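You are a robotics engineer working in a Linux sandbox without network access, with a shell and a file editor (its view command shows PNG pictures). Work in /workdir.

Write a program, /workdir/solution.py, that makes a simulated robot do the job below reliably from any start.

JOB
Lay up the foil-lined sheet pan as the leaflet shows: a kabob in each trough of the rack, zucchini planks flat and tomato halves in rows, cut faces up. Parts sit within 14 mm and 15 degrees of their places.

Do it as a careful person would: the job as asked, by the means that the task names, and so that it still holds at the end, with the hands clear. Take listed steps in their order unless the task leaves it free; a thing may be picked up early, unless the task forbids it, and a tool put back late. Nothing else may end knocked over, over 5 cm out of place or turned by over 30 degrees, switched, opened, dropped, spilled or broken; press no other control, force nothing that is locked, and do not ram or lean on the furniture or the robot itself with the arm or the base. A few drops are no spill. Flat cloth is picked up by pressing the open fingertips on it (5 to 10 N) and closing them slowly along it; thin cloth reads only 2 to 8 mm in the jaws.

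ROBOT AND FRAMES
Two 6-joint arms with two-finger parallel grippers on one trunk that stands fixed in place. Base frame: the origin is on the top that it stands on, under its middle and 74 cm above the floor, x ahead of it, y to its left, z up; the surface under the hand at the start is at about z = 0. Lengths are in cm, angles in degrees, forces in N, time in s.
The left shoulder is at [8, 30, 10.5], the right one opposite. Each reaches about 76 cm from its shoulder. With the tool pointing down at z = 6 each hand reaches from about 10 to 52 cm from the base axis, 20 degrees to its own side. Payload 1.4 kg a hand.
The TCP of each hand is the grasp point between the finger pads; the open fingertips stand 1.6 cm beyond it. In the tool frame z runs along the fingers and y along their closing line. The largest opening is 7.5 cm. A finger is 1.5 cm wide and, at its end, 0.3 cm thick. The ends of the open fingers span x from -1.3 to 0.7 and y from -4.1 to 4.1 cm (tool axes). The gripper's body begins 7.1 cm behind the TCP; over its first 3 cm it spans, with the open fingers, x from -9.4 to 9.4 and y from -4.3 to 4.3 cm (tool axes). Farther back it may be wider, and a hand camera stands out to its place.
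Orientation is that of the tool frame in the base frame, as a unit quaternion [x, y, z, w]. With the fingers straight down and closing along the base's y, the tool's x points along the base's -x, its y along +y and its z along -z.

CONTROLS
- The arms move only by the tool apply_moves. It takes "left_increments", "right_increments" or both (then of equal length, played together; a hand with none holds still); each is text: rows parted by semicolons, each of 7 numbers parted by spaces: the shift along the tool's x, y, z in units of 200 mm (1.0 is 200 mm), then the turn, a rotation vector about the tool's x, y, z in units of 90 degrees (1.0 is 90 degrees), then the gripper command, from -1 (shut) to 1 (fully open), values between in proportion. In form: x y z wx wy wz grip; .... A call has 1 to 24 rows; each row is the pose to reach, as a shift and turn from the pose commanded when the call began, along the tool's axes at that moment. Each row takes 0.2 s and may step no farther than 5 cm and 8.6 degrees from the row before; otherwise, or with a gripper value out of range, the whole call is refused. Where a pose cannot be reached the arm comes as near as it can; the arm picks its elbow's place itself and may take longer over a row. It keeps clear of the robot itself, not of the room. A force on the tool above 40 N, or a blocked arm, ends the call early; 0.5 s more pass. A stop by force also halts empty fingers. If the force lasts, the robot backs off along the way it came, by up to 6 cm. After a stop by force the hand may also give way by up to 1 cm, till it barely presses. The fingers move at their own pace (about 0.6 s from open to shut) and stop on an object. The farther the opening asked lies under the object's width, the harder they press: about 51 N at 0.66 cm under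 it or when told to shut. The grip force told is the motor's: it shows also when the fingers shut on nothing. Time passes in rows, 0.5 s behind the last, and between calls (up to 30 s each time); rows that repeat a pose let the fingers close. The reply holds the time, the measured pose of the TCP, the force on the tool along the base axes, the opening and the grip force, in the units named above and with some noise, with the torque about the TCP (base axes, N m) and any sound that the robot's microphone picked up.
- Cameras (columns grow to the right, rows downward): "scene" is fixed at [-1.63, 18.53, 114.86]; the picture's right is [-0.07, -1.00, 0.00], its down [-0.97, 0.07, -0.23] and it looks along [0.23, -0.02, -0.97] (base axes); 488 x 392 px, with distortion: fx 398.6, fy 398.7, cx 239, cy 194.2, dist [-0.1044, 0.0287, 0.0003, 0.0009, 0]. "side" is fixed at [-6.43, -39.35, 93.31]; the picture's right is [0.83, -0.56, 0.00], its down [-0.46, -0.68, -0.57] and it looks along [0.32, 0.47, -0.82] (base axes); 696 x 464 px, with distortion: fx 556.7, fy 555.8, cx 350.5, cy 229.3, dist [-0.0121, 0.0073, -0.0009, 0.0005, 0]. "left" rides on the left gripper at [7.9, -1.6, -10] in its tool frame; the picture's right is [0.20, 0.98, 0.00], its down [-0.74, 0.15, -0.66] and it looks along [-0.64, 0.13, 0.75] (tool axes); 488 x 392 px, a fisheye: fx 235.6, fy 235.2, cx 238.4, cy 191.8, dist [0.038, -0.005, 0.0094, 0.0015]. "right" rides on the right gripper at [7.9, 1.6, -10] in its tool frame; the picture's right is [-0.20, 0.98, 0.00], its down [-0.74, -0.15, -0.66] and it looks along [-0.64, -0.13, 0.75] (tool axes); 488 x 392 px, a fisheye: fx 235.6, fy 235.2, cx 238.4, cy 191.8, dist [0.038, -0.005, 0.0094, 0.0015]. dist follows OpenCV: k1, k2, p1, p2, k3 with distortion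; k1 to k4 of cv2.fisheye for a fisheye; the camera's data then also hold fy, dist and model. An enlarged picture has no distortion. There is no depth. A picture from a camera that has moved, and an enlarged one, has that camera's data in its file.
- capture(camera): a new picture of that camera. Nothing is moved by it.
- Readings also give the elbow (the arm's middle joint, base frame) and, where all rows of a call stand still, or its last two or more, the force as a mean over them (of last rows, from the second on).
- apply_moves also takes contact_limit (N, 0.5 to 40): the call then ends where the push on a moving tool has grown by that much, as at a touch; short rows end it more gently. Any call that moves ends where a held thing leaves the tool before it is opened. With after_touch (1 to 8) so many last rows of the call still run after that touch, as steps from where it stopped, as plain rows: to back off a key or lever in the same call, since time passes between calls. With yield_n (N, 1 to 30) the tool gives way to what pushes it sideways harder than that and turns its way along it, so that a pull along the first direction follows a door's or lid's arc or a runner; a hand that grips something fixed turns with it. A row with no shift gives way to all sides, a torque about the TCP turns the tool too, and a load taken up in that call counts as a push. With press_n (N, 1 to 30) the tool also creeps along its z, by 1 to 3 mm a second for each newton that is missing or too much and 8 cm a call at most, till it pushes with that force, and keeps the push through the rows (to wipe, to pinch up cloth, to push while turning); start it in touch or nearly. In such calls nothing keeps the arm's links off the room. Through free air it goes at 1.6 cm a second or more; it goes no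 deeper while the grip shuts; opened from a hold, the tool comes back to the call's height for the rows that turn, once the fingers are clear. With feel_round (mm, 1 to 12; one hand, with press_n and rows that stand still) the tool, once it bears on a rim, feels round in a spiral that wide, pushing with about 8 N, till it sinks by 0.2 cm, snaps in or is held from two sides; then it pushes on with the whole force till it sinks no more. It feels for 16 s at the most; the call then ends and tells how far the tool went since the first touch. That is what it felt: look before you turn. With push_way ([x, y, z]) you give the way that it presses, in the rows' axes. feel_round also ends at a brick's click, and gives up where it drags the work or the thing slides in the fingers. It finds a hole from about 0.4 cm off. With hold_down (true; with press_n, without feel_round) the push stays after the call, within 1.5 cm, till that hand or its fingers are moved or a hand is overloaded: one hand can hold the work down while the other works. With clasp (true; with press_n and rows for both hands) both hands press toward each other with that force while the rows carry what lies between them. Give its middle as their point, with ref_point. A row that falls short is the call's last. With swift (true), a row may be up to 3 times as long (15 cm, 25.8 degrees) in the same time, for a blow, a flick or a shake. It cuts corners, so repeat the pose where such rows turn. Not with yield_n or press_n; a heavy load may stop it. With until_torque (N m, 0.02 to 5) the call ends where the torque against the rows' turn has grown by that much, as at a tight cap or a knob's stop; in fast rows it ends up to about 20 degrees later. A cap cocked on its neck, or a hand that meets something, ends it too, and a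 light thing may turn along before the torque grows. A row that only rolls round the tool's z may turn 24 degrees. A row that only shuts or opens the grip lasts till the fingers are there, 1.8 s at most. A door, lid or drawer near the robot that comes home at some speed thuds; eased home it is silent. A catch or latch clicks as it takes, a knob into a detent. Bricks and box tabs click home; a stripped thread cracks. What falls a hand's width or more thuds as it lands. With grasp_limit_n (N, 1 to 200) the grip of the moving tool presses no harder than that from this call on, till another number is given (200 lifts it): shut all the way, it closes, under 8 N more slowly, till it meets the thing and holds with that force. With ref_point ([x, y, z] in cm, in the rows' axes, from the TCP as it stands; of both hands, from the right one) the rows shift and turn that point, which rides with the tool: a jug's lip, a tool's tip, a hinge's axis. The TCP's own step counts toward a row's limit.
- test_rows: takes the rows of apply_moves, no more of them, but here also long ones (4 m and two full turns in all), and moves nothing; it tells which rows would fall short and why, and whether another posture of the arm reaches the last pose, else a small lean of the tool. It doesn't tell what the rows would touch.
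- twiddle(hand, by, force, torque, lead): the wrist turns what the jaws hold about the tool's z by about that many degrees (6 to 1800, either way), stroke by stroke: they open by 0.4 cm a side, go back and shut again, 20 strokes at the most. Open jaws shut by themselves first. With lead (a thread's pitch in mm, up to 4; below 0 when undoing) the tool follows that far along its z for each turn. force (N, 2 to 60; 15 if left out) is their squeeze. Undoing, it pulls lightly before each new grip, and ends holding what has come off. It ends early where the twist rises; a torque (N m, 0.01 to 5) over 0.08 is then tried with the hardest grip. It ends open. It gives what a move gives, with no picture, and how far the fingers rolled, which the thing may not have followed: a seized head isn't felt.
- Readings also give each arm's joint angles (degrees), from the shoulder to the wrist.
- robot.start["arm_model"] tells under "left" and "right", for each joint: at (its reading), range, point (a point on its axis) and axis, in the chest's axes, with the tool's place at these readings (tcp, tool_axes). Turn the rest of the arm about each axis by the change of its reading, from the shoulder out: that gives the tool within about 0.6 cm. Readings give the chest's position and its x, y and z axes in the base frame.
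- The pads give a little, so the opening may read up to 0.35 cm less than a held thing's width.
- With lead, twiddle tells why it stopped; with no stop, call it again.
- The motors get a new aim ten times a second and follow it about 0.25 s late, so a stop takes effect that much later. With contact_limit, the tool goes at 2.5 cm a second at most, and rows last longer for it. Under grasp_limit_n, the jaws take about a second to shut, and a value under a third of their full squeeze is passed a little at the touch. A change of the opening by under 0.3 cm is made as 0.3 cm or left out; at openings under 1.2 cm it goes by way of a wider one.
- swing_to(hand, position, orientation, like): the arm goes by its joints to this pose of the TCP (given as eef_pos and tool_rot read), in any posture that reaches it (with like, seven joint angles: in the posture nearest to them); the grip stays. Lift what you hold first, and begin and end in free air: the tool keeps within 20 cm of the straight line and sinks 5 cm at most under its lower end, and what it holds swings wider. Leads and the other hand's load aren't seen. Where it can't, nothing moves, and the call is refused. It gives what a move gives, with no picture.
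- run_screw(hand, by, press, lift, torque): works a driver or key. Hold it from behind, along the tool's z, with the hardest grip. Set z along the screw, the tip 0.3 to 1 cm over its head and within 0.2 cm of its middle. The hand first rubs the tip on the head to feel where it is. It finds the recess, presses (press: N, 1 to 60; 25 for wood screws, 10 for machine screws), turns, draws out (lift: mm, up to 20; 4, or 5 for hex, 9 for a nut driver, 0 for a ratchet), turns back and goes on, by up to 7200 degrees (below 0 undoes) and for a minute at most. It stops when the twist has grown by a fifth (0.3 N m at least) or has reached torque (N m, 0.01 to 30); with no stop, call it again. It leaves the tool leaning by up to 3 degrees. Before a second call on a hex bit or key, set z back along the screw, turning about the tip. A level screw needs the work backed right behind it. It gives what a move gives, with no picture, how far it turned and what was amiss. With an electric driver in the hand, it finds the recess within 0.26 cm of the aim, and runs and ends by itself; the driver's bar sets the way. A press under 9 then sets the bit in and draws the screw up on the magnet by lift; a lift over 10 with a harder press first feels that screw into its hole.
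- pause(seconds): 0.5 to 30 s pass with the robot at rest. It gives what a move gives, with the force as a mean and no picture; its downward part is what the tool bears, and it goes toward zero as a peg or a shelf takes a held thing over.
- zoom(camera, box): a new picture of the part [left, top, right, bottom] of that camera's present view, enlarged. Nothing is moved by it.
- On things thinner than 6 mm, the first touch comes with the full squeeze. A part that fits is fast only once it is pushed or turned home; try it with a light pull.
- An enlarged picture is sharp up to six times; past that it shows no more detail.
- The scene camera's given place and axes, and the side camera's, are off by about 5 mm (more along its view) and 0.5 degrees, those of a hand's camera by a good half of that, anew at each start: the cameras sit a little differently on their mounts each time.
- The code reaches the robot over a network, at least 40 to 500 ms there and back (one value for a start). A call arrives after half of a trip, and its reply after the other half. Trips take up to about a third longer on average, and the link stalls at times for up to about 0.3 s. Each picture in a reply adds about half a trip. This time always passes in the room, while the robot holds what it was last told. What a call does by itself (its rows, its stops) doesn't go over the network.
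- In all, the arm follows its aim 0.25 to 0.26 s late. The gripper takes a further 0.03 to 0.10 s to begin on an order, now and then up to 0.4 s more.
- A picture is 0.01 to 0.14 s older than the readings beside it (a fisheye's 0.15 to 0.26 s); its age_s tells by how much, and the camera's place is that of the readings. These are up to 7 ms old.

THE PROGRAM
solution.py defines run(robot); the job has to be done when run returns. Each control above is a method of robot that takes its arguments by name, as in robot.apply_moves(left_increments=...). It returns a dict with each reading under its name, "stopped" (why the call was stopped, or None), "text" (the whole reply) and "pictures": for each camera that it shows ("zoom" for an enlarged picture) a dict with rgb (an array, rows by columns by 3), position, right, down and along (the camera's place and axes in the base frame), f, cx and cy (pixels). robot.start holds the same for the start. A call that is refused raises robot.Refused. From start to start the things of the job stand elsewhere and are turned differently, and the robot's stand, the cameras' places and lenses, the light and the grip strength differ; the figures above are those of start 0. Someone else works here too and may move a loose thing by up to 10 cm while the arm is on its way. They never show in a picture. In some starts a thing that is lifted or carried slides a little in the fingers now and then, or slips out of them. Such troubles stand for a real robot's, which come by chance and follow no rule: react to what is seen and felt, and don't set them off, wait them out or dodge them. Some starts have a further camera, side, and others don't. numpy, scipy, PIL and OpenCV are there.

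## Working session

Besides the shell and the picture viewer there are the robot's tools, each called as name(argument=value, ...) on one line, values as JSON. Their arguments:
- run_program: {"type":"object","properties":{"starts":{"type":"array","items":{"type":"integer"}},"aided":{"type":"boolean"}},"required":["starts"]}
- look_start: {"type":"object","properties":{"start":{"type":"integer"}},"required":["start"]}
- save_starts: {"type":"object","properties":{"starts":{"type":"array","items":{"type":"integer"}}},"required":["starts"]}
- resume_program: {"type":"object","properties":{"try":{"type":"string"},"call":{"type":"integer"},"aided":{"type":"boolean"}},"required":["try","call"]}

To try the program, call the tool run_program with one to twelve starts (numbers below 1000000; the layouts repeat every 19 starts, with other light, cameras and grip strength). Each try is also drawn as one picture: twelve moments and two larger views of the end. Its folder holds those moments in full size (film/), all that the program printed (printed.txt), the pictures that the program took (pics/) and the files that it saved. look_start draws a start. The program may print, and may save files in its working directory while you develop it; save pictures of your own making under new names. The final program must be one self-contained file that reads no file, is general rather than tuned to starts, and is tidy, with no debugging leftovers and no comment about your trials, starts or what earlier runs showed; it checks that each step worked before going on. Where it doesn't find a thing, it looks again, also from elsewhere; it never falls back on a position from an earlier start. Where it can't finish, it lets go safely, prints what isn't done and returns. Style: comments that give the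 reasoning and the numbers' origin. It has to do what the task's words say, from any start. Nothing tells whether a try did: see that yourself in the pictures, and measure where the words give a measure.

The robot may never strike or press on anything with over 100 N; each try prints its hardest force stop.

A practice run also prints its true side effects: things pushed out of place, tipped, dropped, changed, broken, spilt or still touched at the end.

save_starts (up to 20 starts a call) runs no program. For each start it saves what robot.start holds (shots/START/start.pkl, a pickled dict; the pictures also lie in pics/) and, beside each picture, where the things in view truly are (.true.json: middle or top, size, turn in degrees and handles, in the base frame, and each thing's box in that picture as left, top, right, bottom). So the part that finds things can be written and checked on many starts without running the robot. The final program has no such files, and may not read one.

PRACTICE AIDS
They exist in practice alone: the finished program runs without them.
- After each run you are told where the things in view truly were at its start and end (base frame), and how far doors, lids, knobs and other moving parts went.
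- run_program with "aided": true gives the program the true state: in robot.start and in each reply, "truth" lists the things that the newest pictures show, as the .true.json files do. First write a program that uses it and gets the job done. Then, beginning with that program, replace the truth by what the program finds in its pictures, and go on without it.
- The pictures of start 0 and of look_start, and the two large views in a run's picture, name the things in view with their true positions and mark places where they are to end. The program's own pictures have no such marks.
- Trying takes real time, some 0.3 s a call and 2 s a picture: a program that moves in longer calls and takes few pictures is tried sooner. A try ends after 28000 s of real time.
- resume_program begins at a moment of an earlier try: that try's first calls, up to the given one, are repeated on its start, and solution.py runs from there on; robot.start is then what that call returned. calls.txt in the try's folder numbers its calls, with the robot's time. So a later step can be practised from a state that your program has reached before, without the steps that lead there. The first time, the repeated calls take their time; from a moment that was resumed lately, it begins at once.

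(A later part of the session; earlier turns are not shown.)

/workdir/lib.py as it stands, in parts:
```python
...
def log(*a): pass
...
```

resume_program(try="070_start1271", call=561, aided=true)

```text
start 1271: the program ran to its end; ended at 1164 s after 3 calls; force stops 0; side effects: pan tomato is still touched; picture: runs/073_start1271/film.png
truly, at the start (base frame, cm): foil-lined sheet pan middle [27.8, -2.9, 1.2], turned -4.0 degrees; kabob rack middle [20.1, 28.8, 1.7], turned 0.0 degrees; shaped beef kabob middle [34.4, 36.9, 1.9], turned 2.0 degrees; zucchini plank middle [22.8, -47.6, 0.9], turned -169.0 degrees; shaped beef kabob middle [33.8, 31.5, 1.9], turned -2.0 degrees; zucchini plank middle [26.1, -28.4, 1.3], turned -93.0 degrees; shaped beef kabob middle [25.8, 46.0, 1.5], turned -155.0 degrees; zucchini plank middle [32.7, -29.2, 1.3], turned -88.0 degrees; shaped beef kabob middle [33.9, 20.7, 1.9], turned -2.0 degrees; zucchini plank middle [39.3, -28.4, 1.3], turned -95.0 degrees; tomato half middle [-2.1, -16.3, 1.2], turned -170.0 degrees; tomato half middle [52.8, -31.3, 1.2], turned -137.0 degrees; tomato half middle [40.4, -47.2, 1.2], turned -157.0 degrees; vegetable platter middle [29.4, -33.5, 0.6], turned -90.0 degrees; meat platter middle [26.9, 28.8, 0.6], turned -90.0 degrees; leaflet middle [54.7, 1.7, 13.3], turned -86.0 degrees
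truly, at the end (base frame, cm): foil-lined sheet pan middle [27.8, -2.9, 1.2], turned -4.0 degrees; kabob rack middle [28.6, 5.6, 1.7], turned -95.0 degrees; shaped beef kabob middle [26.2, 5.9, 2.9], turned -95.0 degrees; zucchini plank middle [20.2, -6.0, 1.3], turned -94.0 degrees; shaped beef kabob middle [31.0, 5.5, 2.8], turned -95.0 degrees; zucchini plank middle [30.0, -6.9, 1.3], turned -93.0 degrees; shaped beef kabob middle [21.5, 6.2, 2.9], turned 85.0 degrees; zucchini plank middle [34.9, -7.3, 1.3], turned -94.0 degrees; shaped beef kabob middle [35.9, 5.0, 2.9], turned -95.0 degrees; zucchini plank middle [25.1, -6.3, 1.3], turned -94.0 degrees; tomato half middle [26.9, -15.1, 1.6], turned 118.0 degrees; tomato half middle [52.8, -31.3, 1.2], turned -137.0 degrees; tomato half middle [33.5, -15.4, 1.6], turned -145.0 degrees; vegetable platter middle [29.4, -33.5, 0.6], turned -90.0 degrees; leaflet middle [54.7, 1.7, 13.3], turned -86.0 degrees; checked tea towel middle [25.6, -64.0, 1.8], its own corners [[22.6, -56.0, 0.1], [16.8, -61.8, 1.8], [32.5, -74.5, 0.1], [39.5, -59.7, 0.1]], 33% lying open
start 1160.0 [-2.5, 0.3, -0.6] 6.55
grip 5.100 5.04 0.1 None 1161.2
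    time_s: 1161.2 | left_eef_pos: [-30.33, 65.33, 14.73] | left_tool_rot: [0.892, -0.326, -0.29, -0.121] | left_wrist_force: [-0.9, 0.3, -0.5] | left_mean force: [-0.06, 0.04, -0.07] | left_torque: [0.02, -0.01, -
grip 4.780 4.75 0.3 None 1162.7
    time_s: 1162.7 | left_eef_pos: [-30.33, 65.33, 14.73] | left_tool_rot: [0.892, -0.326, -0.29, -0.121] | left_wrist_force: [0.0, 0.2, -0.3] | left_mean force: [0.15, 0.01, 0.02] | left_torque: [0.0, -0.04, -0.04
grip 4.540 4.46 4.9 None 1163.7
    time_s: 1163.7 | left_eef_pos: [-30.33, 65.33, 14.73] | left_tool_rot: [0.892, -0.326, -0.29, -0.121] | left_wrist_force: [0.3, 0.6, 0.2] | left_mean force: [0.19, 0.03, -0.25] | left_torque: [-0.02, -0.03, 0.0
```

```bash
cd /workdir && cat runs/07[0-2]*/calls.txt | awk '{print $4}' | sort | uniq -c; tail -6 runs/072_start1271/calls.txt; for r in runs/066_start258 runs/070_start1504 runs/070_start1271; do echo $r; grep -n "shut 4\.[0-9]* " $r/log.txt; done; grep -B8 -A3 "shut 4.33" runs/066_start258/log.txt | cut -c1-200; cat g8.py | head -60
```

```text
   3772 apply_moves
    592 capture
    204 pause
    245 test_rows
   1658 zoom
562 1161.2 s apply_moves
563 1162.7 s apply_moves
564 1163.7 s apply_moves
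565 1165.0 s pause
566 1166.3 s pause
567 1167.6 s pause
runs/066_start258
185: 733 418 shut 4.56 3.1
201: 792 453 shut 4.33 5.3
217: 856 491 shut 4.54 2.0
runs/070_start1504
174: 751 389 shut 4.46 5.1
190: 804 422 shut 4.46 5.2
206: 861 456 shut 4.46 4.6
runs/070_start1271
173: 811 402 shut 4.46 4.8
210: 961 475 shut 4.54 2.2
255:1167 566 shut 4.07 4.0
 764 441 rack [27.82 15.14  1.7 ] 92.42 match 2.73 truth [([28.9, 16.7, 1.7], -87.0)]
 764 441 survey kab(25.4 15.0 91) kab(30.3 15.3 91) kab(20.7 14.8 92) kab(35.0 15.3 92) lea(45.2 8.3 1) pan(28.4 6.8 3) pla(36.1 3.8 93) pla(31.2 3.2 93) pla(21.4 2.9 92) pla(26.3 3.2 93) pla(26.6 39.
 764 442 MOVE tomato [ 22.9  -28.16   1.55] 0.08 -> [29.15 -4.94  1.55] right [0.  0.  0.  0.  1.2] lean 0.0 skew 0 6.6 0.0 0.0
 784 446   locate right m [ 0.04  0.39 -0.1   0.53 -0.37  0.11] score 26.23 sd 0.19
 784 446   seen tomato [ 22.89 -28.17   1.56] m [-0.02 -0.01  0.01 -0.01  0.07 -0.07] support 0.92
 787 448   at [ 0.08 -0.01 -0.01] F [-0.1, 0.3, 1.5]
 788 449   at [0.09 0.03 0.01] F [0.0, -1.5, -0.3]
 792 453   STOPPED stopped in row 1 (right hand): the held thing left the tool; the commanded pose is now the measured one dth: 4.33 | right_gripper_force: 5.3 | right_joint angles: [26.9, -13.4, 0.0,
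 792 453 shut 4.33 5.3
 794 455   seen tomato [-0.02  0.14  1.6 ] m [-0.12 -0.01  0.06 -0.11  1.58 -0.03] support 0.71
 800 457   pan check [array([-0.1, -0. , -0. ])]
 800 458   seen tomato [-0.14  0.09  1.63] m [-0.14 -0.05  0.04 -0.41  2.52  0.09] support 0.7
import random,collections
def run(robot):
    out=open('log.txt','w');random.seed(1)
    def j(w,rows=1,dy=0,**k):
        return robot.apply_moves(right_increments='; '.join(['0 %.5f 0 0 0 0 %.5f'%(dy/20,2*w/7.5-1)]*rows),**k)
    def W(r): return r['right_grip_width']
    def F(r): return r['right_gripper_force']
    def s(r): return '%d'%round(100*W(r))+('/%.0f'%F(r) if F(r)>.7 else '')+('!' if r['stopped'] else '')
    def differ(a,b): return b['stopped'] or abs(F(a)-F(b))>1.5 or abs(W(a)-W(b))>.045
    dent=0;y=0;res=[];j(6.6,grasp_limit_n=200)
    for rep in range(N):
        j(7.5);y2=random.uniform(-.2,.2);j(6.6,dy=y2-y);y=y2
        t=[]
        for w in (5.1,4.78):
            a=j(w-dent);t.append(s(a))
        for i in range(2):
            if F(a)>2: break
            w=W(a)+dent-.21;a=j(w-dent);t.append(s(a))
        t=','.join(t)
        for i in range(3):
            b=a;a=robot.pause(seconds=1) if i!=1 else j(w-dent,4)
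            if differ(b,a): t+='>%d:'%i+s(a)
        res.append(t)
        if (F(a)<.6 and W(a)<4.6-dent) or W(a)<4.25-dent:
            dent+=.47;res.append('DENT%d'%rep)
            if dent>1: break
    print(collections.Counter(res).most_common(),file=out);print(*res,file=out)
    j(7.5)
```

```bash
cd /workdir && cat > g9.py <<'EOF'
import random,collections
def run(robot):
    out=open('log.txt','w');random.seed(2)
    def j(w,rows=1,d=(0,0,0),**k):
        return robot.apply_moves(right_increments='; '.join(['%.5f %.5f %.5f 0 0 0 %.5f'%(*[x/20 for x in d],2*w/7.5-1)]*rows),grasp_limit_n=200,**k)
    def W(r): return r['right_grip_width']
    def F(r): return r['right_gripper_force']
    T=[robot.start['time_s']]
    def s(r):
        dt=r['time_s']-T[0];T[0]=r['time_s']
        return '%d/%.1f'%(round(100*W(r)),F(r))+('!' if r['stopped'] else '')+'(%.1f)'%dt
    pos=[0,0,0]
    for rep in range(160):
        s(j(7.5));new=[random.uniform(-.3,.3),random.uniform(-.35,.35),random.uniform(-.2,.1)]
        s(j(6.6,d=[a-b for a,b in zip(new,pos)]));pos=new
        t=[]
        for w in (5.1,4.78):
            a=j(w);t.append(s(a))
        if F(a)<2.5:
            a=j(W(a)-.21);t.append(s(a))
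        odd=F(a)<1.2 or a['stopped'] or W(a)<4.42
        if odd:
            t.append('ODD')
            for i in range(3): a=robot.pause(seconds=.5);t.append(s(a))
        print(rep,'%.2f %.2f %.2f'%tuple(pos),*t,file=out,flush=True)
        if odd and F(a)<.7: break
    j(7.5)
EOF
cp g9.py solution.py
```

```text
(no output)
```

resume_program(try="070_start1271", call=561, aided=true)

```text
start 1271: the program ran to its end; ended at 2186 s after 807 calls; force stops 0; side effects: none; picture: runs/074_start1271/film.png
truly, at the start (base frame, cm): foil-lined sheet pan middle [27.8, -2.9, 1.2], turned -4.0 degrees; kabob rack middle [20.1, 28.8, 1.7], turned 0.0 degrees; shaped beef kabob middle [34.4, 36.9, 1.9], turned 2.0 degrees; zucchini plank middle [22.8, -47.6, 0.9], turned -169.0 degrees; shaped beef kabob middle [33.8, 31.5, 1.9], turned -2.0 degrees; zucchini plank middle [26.1, -28.4, 1.3], turned -93.0 degrees; shaped beef kabob middle [25.8, 46.0, 1.5], turned -155.0 degrees; zucchini plank middle [32.7, -29.2, 1.3], turned -88.0 degrees; shaped beef kabob middle [33.9, 20.7, 1.9], turned -2.0 degrees; zucchini plank middle [39.3, -28.4, 1.3], turned -95.0 degrees; tomato half middle [-2.1, -16.3, 1.2], turned -170.0 degrees; tomato half middle [52.8, -31.3, 1.2], turned -137.0 degrees; tomato half middle [40.4, -47.2, 1.2], turned -157.0 degrees; vegetable platter middle [29.4, -33.5, 0.6], turned -90.0 degrees; meat platter middle [26.9, 28.8, 0.6], turned -90.0 degrees; leaflet middle [54.7, 1.7, 13.3], turned -86.0 degrees
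truly, at the end (base frame, cm): foil-lined sheet pan middle [27.8, -2.9, 1.2], turned -4.0 degrees; kabob rack middle [28.6, 5.6, 1.7], turned -95.0 degrees; shaped beef kabob middle [26.2, 5.9, 2.9], turned -95.0 degrees; zucchini plank middle [20.2, -6.0, 1.3], turned -94.0 degrees; shaped beef kabob middle [31.0, 5.5, 2.8], turned -95.0 degrees; zucchini plank middle [30.0, -6.9, 1.3], turned -93.0 degrees; shaped beef kabob middle [21.5, 6.2, 2.9], turned 85.0 degrees; zucchini plank middle [34.9, -7.3, 1.3], turned -94.0 degrees; shaped beef kabob middle [35.9, 5.0, 2.9], turned -95.0 degrees; zucchini plank middle [25.1, -6.3, 1.3], turned -94.0 degrees; tomato half middle [26.9, -15.1, 1.6], turned 118.0 degrees; tomato half middle [52.9, -30.5, 1.2], turned -142.0 degrees; tomato half middle [33.5, -15.4, 1.6], turned -145.0 degrees; vegetable platter middle [29.4, -33.5, 0.6], turned -90.0 degrees; leaflet middle [54.7, 1.7, 13.3], turned -86.0 degrees; checked tea towel middle [25.6, -64.0, 1.8], its own corners [[22.6, -56.0, 0.1], [16.8, -61.8, 1.8], [32.5, -74.5, 0.1], [39.5, -59.7, 0.1]], 33% lying open
```

```bash
cd /workdir && head -30 runs/074_start1271/log.txt; echo; grep ODD runs/074_start1271/log.txt; awk '{print $7}' runs/074_start1271/log.txt | sed 's/\/.*(/ (/' | sort | uniq -c | sort -k2
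```

```text
0 0.27 0.31 -0.18 504/0.1(1.2) 475/0.3(1.5) 450/3.6!(1.1) ODD 454/3.3(1.3) 454/3.2(1.4) 454/3.5(1.2)
1 -0.25 0.23 0.02 511/0.0(1.3) 479/0.0(0.9) 454/2.5(1.6)
2 0.10 -0.13 -0.02 511/0.1(1.2) 479/0.1(1.5) 454/2.6(1.0)
3 0.06 0.06 -0.15 511/0.1(1.2) 479/0.0(1.0) 454/2.1(1.0)
4 -0.04 -0.07 0.02 511/0.0(1.2) 479/0.0(1.5) 454/2.4(1.5)
5 0.30 0.31 -0.04 511/0.1(1.2) 479/0.2(1.0) 454/1.9(1.5)
6 -0.03 -0.16 -0.19 511/0.0(1.2) 479/0.2(1.5) 454/2.5(1.1)
7 -0.28 -0.02 -0.10 511/0.0(1.3) 479/0.0(1.0) 454/2.4(1.5)
8 -0.07 0.27 -0.04 511/0.1(1.2) 479/0.2(1.0) 454/1.7(1.0)
9 0.04 -0.18 -0.19 511/0.0(1.2) 479/0.0(1.5) 454/2.5(1.0)
10 -0.10 -0.25 -0.05 511/0.1(1.3) 479/0.1(1.5) 454/2.1(1.5)
11 0.30 0.12 -0.15 511/0.0(1.2) 479/0.0(1.0) 454/2.4(1.5)
12 0.24 0.21 0.02 511/0.0(1.2) 479/0.0(1.5) 454/2.4(1.6)
13 0.24 0.18 0.04 511/0.1(1.2) 479/0.1(1.0) 454/2.2(1.0)
14 -0.09 0.34 0.09 511/0.0(1.2) 479/0.5(1.6) 454/2.5(1.0)
15 -0.20 0.18 0.01 511/0.1(1.2) 479/0.0(1.7) 454/1.9(1.5)
16 -0.02 0.02 -0.05 511/0.0(1.3) 479/0.0(1.5) 454/2.3(1.0)
17 0.25 0.00 0.05 511/0.1(1.2) 479/0.1(1.1) 454/1.8(1.0)
18 -0.09 0.27 0.07 511/0.1(1.2) 479/0.0(1.5) 454/2.2(1.6)
19 -0.02 0.05 0.08 511/0.1(1.2) 479/0.1(1.5) 454/2.0(1.5)
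20 0.13 -0.01 -0.13 511/0.1(1.2) 479/0.1(1.0) 454/2.1(1.0)
21 -0.11 0.14 -0.15 511/0.1(1.2) 479/0.1(1.5) 454/2.2(1.6)
22 0.24 -0.16 0.07 511/0.0(1.2) 479/0.1(1.0) 454/1.9(1.0)
23 -0.11 0.32 0.01 511/0.0(1.2) 479/0.5(1.5) 454/1.7(1.0)
24 0.00 0.01 -0.00 511/0.2(1.2) 479/0.1(1.0) 454/2.2(1.6)
25 0.05 -0.13 -0.14 511/0.1(1.2) 479/0.0(1.5) 454/1.9(1.0)
26 0.01 0.30 -0.01 511/0.0(1.2) 479/0.0(1.0) 454/1.7(1.5)
27 -0.25 0.22 0.02 511/0.0(1.2) 479/0.3(1.5) 454/2.7(1.5)
28 0.24 -0.22 0.02 511/0.1(1.2) 479/0.0(1.5) 454/2.4(1.6)
29 -0.26 0.11 -0.12 511/0.1(1.2) 479/0.0(1.0) 454/1.8(1.0)

0 0.27 0.31 -0.18 504/0.1(1.2) 475/0.3(1.5) 450/3.6!(1.1) ODD 454/3.3(1.3) 454/3.2(1.4) 454/3.5(1.2)
145 0.00 0.13 0.08 511/0.1(1.2) 479/0.0(1.5) 454/1.8!(1.5) ODD 454/2.0(1.3) 454/1.8(1.3) 454/2.5(1.3)
      1 450 (1.1)
     56 454 (1.0)
      6 454 (1.1)
     69 454 (1.5)
     28 454 (1.6)
```

```bash
cd /workdir && cat > g10.py <<'EOF'
def run(robot):
    out=open('log.txt','w')
    def j(w,rows=1,d=(0,0,0),**k):
        return robot.apply_moves(right_increments='; '.join(['%.5f %.5f %.5f 0 0 0 %.5f'%(*[x/20 for x in d],2*w/7.5-1)]*rows),grasp_limit_n=200,**k)
    def W(r): return r['right_grip_width']
    j(6.6,2,(0,0,-4))
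    def seq(*ws):
        print(' '.join('%.2f>%.2f'%(w,W(j(w))) for w in ws),file=out,flush=True)
    for x in (4.7,4.74,4.78,4.82,4.86,4.9,4.94):
        seq(7.5,6.6,5.1,x,x-.2,x-.45)
    for d in (.12,.16,.2,.24,.28,.32):
        seq(7.5,6.6,5.1,4.78,4.78-d)
    for x in (4.4,4.44,4.48,4.52,4.56,4.6):
        seq(7.5,6.6,x)
    for x in (4.4,4.44,4.48,4.52,4.56,4.6):
        seq(7.5,6.6,5.1,x)
    for x in (6.5,6.54,6.58,6.62,6.66,6.7):
        seq(7.5,x,5.1,4.78,4.58)
    seq(7.5,0,7.5,6.6,5.1,4.78,4.58)
    seq(7.5,7.5,7.5,6.6,5.1,4.78,4.58)
EOF
cp g10.py solution.py
```

```text
(no output)
```

resume_program(try="070_start1271", call=561, aided=true)

```text
start 1271: the program ran to its end; ended at 1353 s after 159 calls; force stops 0; side effects: none; picture: runs/075_start1271/film.png
truly, at the start (base frame, cm): foil-lined sheet pan middle [27.8, -2.9, 1.2], turned -4.0 degrees; kabob rack middle [20.1, 28.8, 1.7], turned 0.0 degrees; shaped beef kabob middle [34.4, 36.9, 1.9], turned 2.0 degrees; zucchini plank middle [22.8, -47.6, 0.9], turned -169.0 degrees; shaped beef kabob middle [33.8, 31.5, 1.9], turned -2.0 degrees; zucchini plank middle [26.1, -28.4, 1.3], turned -93.0 degrees; shaped beef kabob middle [25.8, 46.0, 1.5], turned -155.0 degrees; zucchini plank middle [32.7, -29.2, 1.3], turned -88.0 degrees; shaped beef kabob middle [33.9, 20.7, 1.9], turned -2.0 degrees; zucchini plank middle [39.3, -28.4, 1.3], turned -95.0 degrees; tomato half middle [-2.1, -16.3, 1.2], turned -170.0 degrees; tomato half middle [52.8, -31.3, 1.2], turned -137.0 degrees; tomato half middle [40.4, -47.2, 1.2], turned -157.0 degrees; vegetable platter middle [29.4, -33.5, 0.6], turned -90.0 degrees; meat platter middle [26.9, 28.8, 0.6], turned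 -90.0 degrees; leaflet middle [54.7, 1.7, 13.3], turned -86.0 degrees
truly, at the end (base frame, cm): foil-lined sheet pan middle [27.8, -2.9, 1.2], turned -4.0 degrees; kabob rack middle [28.6, 5.6, 1.7], turned -95.0 degrees; shaped beef kabob middle [26.2, 5.9, 2.9], turned -95.0 degrees; zucchini plank middle [20.2, -6.0, 1.3], turned -94.0 degrees; shaped beef kabob middle [31.0, 5.5, 2.8], turned -95.0 degrees; zucchini plank middle [30.0, -6.9, 1.3], turned -93.0 degrees; shaped beef kabob middle [21.5, 6.2, 2.9], turned 85.0 degrees; zucchini plank middle [34.9, -7.3, 1.3], turned -94.0 degrees; shaped beef kabob middle [35.9, 5.0, 2.9], turned -95.0 degrees; zucchini plank middle [25.1, -6.3, 1.3], turned -94.0 degrees; tomato half middle [26.9, -15.1, 1.6], turned 118.0 degrees; tomato half middle [52.8, -31.3, 1.2], turned -137.0 degrees; tomato half middle [33.5, -15.4, 1.6], turned -145.0 degrees; vegetable platter middle [29.4, -33.5, 0.6], turned -90.0 degrees; leaflet middle [54.7, 1.7, 13.3], turned -86.0 degrees; checked tea towel middle [25.6, -64.0, 1.8], its own corners [[22.6, -56.0, 0.1], [16.8, -61.8, 1.8], [32.5, -74.5, 0.1], [39.5, -59.7, 0.1]], 33% lying open
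```

```bash
cd /workdir && cat runs/075_start1271/log.txt
```

```text
7.50>7.45 6.60>6.55 5.10>5.04 4.70>4.64 4.50>4.64 4.25>4.25
7.50>7.45 6.60>6.55 5.10>5.04 4.74>4.75 4.54>4.46 4.29>4.46
7.50>7.45 6.60>6.55 5.10>5.04 4.78>4.75 4.58>4.75 4.33>4.36
7.50>7.45 6.60>6.55 5.10>5.04 4.82>4.75 4.62>4.75 4.37>4.36
7.50>7.45 6.60>6.55 5.10>5.04 4.86>4.75 4.66>4.75 4.41>4.46
7.50>7.45 6.60>6.55 5.10>5.04 4.90>5.04 4.70>4.64 4.45>4.36
7.50>7.45 6.60>6.55 5.10>5.04 4.94>5.04 4.74>4.75 4.49>4.46
7.50>7.45 6.60>6.55 5.10>5.04 4.78>4.75 4.66>4.75
7.50>7.45 6.60>6.55 5.10>5.04 4.78>4.75 4.62>4.75
7.50>7.45 6.60>6.55 5.10>5.04 4.78>4.75 4.58>4.75
7.50>7.45 6.60>6.55 5.10>5.04 4.78>4.75 4.54>4.46
7.50>7.45 6.60>6.55 5.10>5.04 4.78>4.75 4.50>4.46
7.50>7.45 6.60>6.55 5.10>5.04 4.78>4.75 4.46>4.46
7.50>7.45 6.60>6.55 4.40>4.36
7.50>7.45 6.60>6.55 4.44>4.46
7.50>7.45 6.60>6.55 4.48>4.46
7.50>7.45 6.60>6.55 4.52>4.54
7.50>7.45 6.60>6.55 4.56>4.54
7.50>7.45 6.60>6.55 4.60>4.54
7.50>7.45 6.60>6.55 5.10>5.04 4.40>4.36
7.50>7.45 6.60>6.55 5.10>5.04 4.44>4.46
7.50>7.45 6.60>6.55 5.10>5.04 4.48>4.46
7.50>7.45 6.60>6.55 5.10>5.04 4.52>4.54
7.50>7.45 6.60>6.55 5.10>5.04 4.56>4.54
7.50>7.45 6.60>6.55 5.10>5.04 4.60>4.54
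7.50>7.45 6.50>6.44 5.10>5.04 4.78>4.75 4.58>4.75
7.50>7.45 6.54>6.55 5.10>5.04 4.78>4.75 4.58>4.75
7.50>7.45 6.58>6.55 5.10>5.04 4.78>4.75 4.58>4.75
7.50>7.45 6.62>6.66 5.10>5.04 4.78>4.75 4.58>4.75
7.50>7.45 6.66>6.66 5.10>5.04 4.78>4.75 4.58>4.75
7.50>7.45 6.70>6.66 5.10>5.04 4.78>4.75 4.58>4.75
7.50>7.45 0.00>0.00 7.50>7.49 6.60>6.59 5.10>5.11 4.78>4.79 4.58>4.50
7.50>7.49 7.50>7.49 7.50>7.49 6.60>6.59 5.10>5.11 4.78>4.79 4.58>4.50
```

```bash
cd /workdir && cat > g11.py <<'EOF'
def run(robot):
    out=open('log.txt','w')
    def j(w,rows=1,d=(0,0,0),**k):
        return robot.apply_moves(right_increments='; '.join(['%.5f %.5f %.5f 0 0 0 %.5f'%(*[x/20 for x in d],2*w/7.5-1)]*rows),grasp_limit_n=200,**k)
    def W(r): return r['right_grip_width']
    def F(r): return r['right_gripper_force']
    T=[robot.start['time_s']]
    def s(r):
        dt=r['time_s']-T[0];T[0]=r['time_s']
        return '%d/%.1f'%(round(100*W(r)),F(r))+('!' if r['stopped'] else '')+'(%.1f)'%dt
    for rep in range(100):
        a=j(6.6);t=[s(a)]
        if W(a)>6.575: break
        for w in (5.1,4.78):
            a=j(w);t.append(s(a))
        a=j(W(a)-.21);t.append(s(a))
        if F(a)<1.2 or a['stopped'] or W(a)<4.42:
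            t.append('ODD')
            for i in range(2): a=robot.pause(seconds=.5);t.append(s(a))
        print(rep,*t,file=out,flush=True)
        if F(a)<.7 and W(a)<4.6: break
    j(6.6);j(6.6,2,(0,0,-4))
    for _ in range(3):
        print(' '.join('%.2f>%s'%(w,s(j(w))) for w in (0,6.6,5.1,4.78,4.58)),file=out,flush=True)
EOF
cp g11.py solution.py
```

```text
(no output)
```

resume_program(try="070_start1271", call=561, aided=true)

```text
start 1271: the program ran to its end; ended at 1201 s after 34 calls; force stops 0; side effects: none; picture: runs/076_start1271/film.png
truly, at the start (base frame, cm): foil-lined sheet pan middle [27.8, -2.9, 1.2], turned -4.0 degrees; kabob rack middle [20.1, 28.8, 1.7], turned 0.0 degrees; shaped beef kabob middle [34.4, 36.9, 1.9], turned 2.0 degrees; zucchini plank middle [22.8, -47.6, 0.9], turned -169.0 degrees; shaped beef kabob middle [33.8, 31.5, 1.9], turned -2.0 degrees; zucchini plank middle [26.1, -28.4, 1.3], turned -93.0 degrees; shaped beef kabob middle [25.8, 46.0, 1.5], turned -155.0 degrees; zucchini plank middle [32.7, -29.2, 1.3], turned -88.0 degrees; shaped beef kabob middle [33.9, 20.7, 1.9], turned -2.0 degrees; zucchini plank middle [39.3, -28.4, 1.3], turned -95.0 degrees; tomato half middle [-2.1, -16.3, 1.2], turned -170.0 degrees; tomato half middle [52.8, -31.3, 1.2], turned -137.0 degrees; tomato half middle [40.4, -47.2, 1.2], turned -157.0 degrees; vegetable platter middle [29.4, -33.5, 0.6], turned -90.0 degrees; meat platter middle [26.9, 28.8, 0.6], turned -90.0 degrees; leaflet middle [54.7, 1.7, 13.3], turned -86.0 degrees
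truly, at the end (base frame, cm): foil-lined sheet pan middle [27.8, -2.9, 1.2], turned -4.0 degrees; kabob rack middle [28.6, 5.6, 1.7], turned -95.0 degrees; shaped beef kabob middle [26.2, 5.9, 2.9], turned -95.0 degrees; zucchini plank middle [20.2, -6.0, 1.3], turned -94.0 degrees; shaped beef kabob middle [31.0, 5.5, 2.8], turned -95.0 degrees; zucchini plank middle [30.0, -6.9, 1.3], turned -93.0 degrees; shaped beef kabob middle [21.5, 6.2, 2.9], turned 85.0 degrees; zucchini plank middle [34.9, -7.3, 1.3], turned -94.0 degrees; shaped beef kabob middle [35.9, 5.0, 2.9], turned -95.0 degrees; zucchini plank middle [25.1, -6.3, 1.3], turned -94.0 degrees; tomato half middle [26.9, -15.1, 1.6], turned 118.0 degrees; tomato half middle [52.8, -31.3, 1.2], turned -137.0 degrees; tomato half middle [33.5, -15.4, 1.6], turned -145.0 degrees; vegetable platter middle [29.4, -33.5, 0.6], turned -90.0 degrees; leaflet middle [54.7, 1.7, 13.3], turned -86.0 degrees; checked tea towel middle [25.6, -64.0, 1.8], its own corners [[22.6, -56.0, 0.1], [16.8, -61.8, 1.8], [32.5, -74.5, 0.1], [39.5, -59.7, 0.1]], 33% lying open
```

```bash
cd /workdir && cat runs/076_start1271/log.txt
```

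```text
0 655/0.1(1.0) 504/0.1(1.2) 475/0.8(1.5) 446/4.6(1.0)
1 655/0.1(1.2) 508/0.1(1.2) 475/0.5(1.0) 446/4.9(1.0)
2 655/0.1(1.2) 504/0.1(1.0) 475/0.2(1.5) 446/4.5(1.0)
3 655/0.0(1.2) 504/0.1(1.2) 475/0.0(1.5) 446/5.2(1.2)
0.00>0/35.1(3.7) 6.60>659/0.1(1.4) 5.10>508/0.0(1.4) 4.78>479/0.0(1.5) 4.58>450/0.0(1.0)
0.00>0/41.3(1.2) 6.60>659/0.1(1.5) 5.10>508/0.1(1.2) 4.78>479/0.0(1.0) 4.58>446/0.0(1.0)
0.00>0/41.8(1.2) 6.60>662/0.1(1.4) 5.10>515/0.1(1.2) 4.78>475/0.0(1.0) 4.58>475/0.0(1.0)
```

```bash
cd /workdir && cat > g12.py <<'EOF'
import random
def run(robot):
    out=open('log.txt','w');random.seed(3)
    def j(w,rows=1,d=(0,0,0),**k):
        return robot.apply_moves(right_increments='; '.join(['%.5f %.5f %.5f 0 0 0 %.5f'%(*[x/20 for x in d],2*w/7.5-1)]*rows),grasp_limit_n=200,**k)
    def W(r): return r['right_grip_width']
    def F(r): return r['right_gripper_force']
    T=[robot.start['time_s']]
    def s(r):
        dt=r['time_s']-T[0];T[0]=r['time_s']
        return '%d/%.1f'%(round(100*W(r)),F(r))+('!' if r['stopped'] else '')+'(%.1f)'%dt
    y=0
    for name,seq,n in (('new',(5.13,4.83),220),('old',(5.1,4.78),220)):
        for rep in range(n):
            s(j(random.uniform(5.6,7.2)));y2=random.uniform(-.15,.15);t=[s(j(6.6,d=(0,y2-y,0)))];y=y2
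            for w in seq:
                a=j(w);t.append(s(a))
            a=j(W(a)-.21);t.append(s(a))
            if F(a)<1.2 or a['stopped'] or W(a)<4.42:
                t.append('ODD')
                for i in range(2): a=robot.pause(seconds=.5);t.append(s(a))
            print(name,rep,*t,file=out,flush=True)
            if F(a)<.7 and W(a)<4.56: j(7.5);return
    j(7.5)
EOF
cp g12.py solution.py
```

```text
(no output)
```

resume_program(try="070_start1271", call=561, aided=true)

```text
start 1271: the program ran to its end; ended at 3503 s after 1860 calls; force stops 0; side effects: none; picture: runs/077_start1271/film.png
truly, at the start (base frame, cm): foil-lined sheet pan middle [27.8, -2.9, 1.2], turned -4.0 degrees; kabob rack middle [20.1, 28.8, 1.7], turned 0.0 degrees; shaped beef kabob middle [34.4, 36.9, 1.9], turned 2.0 degrees; zucchini plank middle [22.8, -47.6, 0.9], turned -169.0 degrees; shaped beef kabob middle [33.8, 31.5, 1.9], turned -2.0 degrees; zucchini plank middle [26.1, -28.4, 1.3], turned -93.0 degrees; shaped beef kabob middle [25.8, 46.0, 1.5], turned -155.0 degrees; zucchini plank middle [32.7, -29.2, 1.3], turned -88.0 degrees; shaped beef kabob middle [33.9, 20.7, 1.9], turned -2.0 degrees; zucchini plank middle [39.3, -28.4, 1.3], turned -95.0 degrees; tomato half middle [-2.1, -16.3, 1.2], turned -170.0 degrees; tomato half middle [52.8, -31.3, 1.2], turned -137.0 degrees; tomato half middle [40.4, -47.2, 1.2], turned -157.0 degrees; vegetable platter middle [29.4, -33.5, 0.6], turned -90.0 degrees; meat platter middle [26.9, 28.8, 0.6], turned -90.0 degrees; leaflet middle [54.7, 1.7, 13.3], turned -86.0 degrees
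truly, at the end (base frame, cm): foil-lined sheet pan middle [27.8, -2.9, 1.2], turned -4.0 degrees; kabob rack middle [28.6, 5.6, 1.7], turned -95.0 degrees; shaped beef kabob middle [26.2, 5.9, 2.9], turned -95.0 degrees; zucchini plank middle [20.2, -6.0, 1.3], turned -94.0 degrees; shaped beef kabob middle [31.0, 5.5, 2.8], turned -95.0 degrees; zucchini plank middle [30.0, -6.9, 1.3], turned -93.0 degrees; shaped beef kabob middle [21.5, 6.2, 2.9], turned 85.0 degrees; zucchini plank middle [34.9, -7.3, 1.3], turned -94.0 degrees; shaped beef kabob middle [35.9, 5.0, 2.9], turned -95.0 degrees; zucchini plank middle [25.1, -6.3, 1.3], turned -94.0 degrees; tomato half middle [26.9, -15.1, 1.6], turned 118.0 degrees; tomato half middle [53.6, -29.9, 1.2], turned -144.0 degrees; tomato half middle [33.5, -15.4, 1.6], turned -145.0 degrees; vegetable platter middle [29.4, -33.5, 0.6], turned -90.0 degrees; leaflet middle [54.7, 1.7, 13.3], turned -86.0 degrees; checked tea towel middle [25.6, -64.0, 1.8], its own corners [[22.6, -56.0, 0.1], [16.8, -61.8, 1.8], [32.5, -74.5, 0.1], [39.5, -59.7, 0.1]], 33% lying open
```

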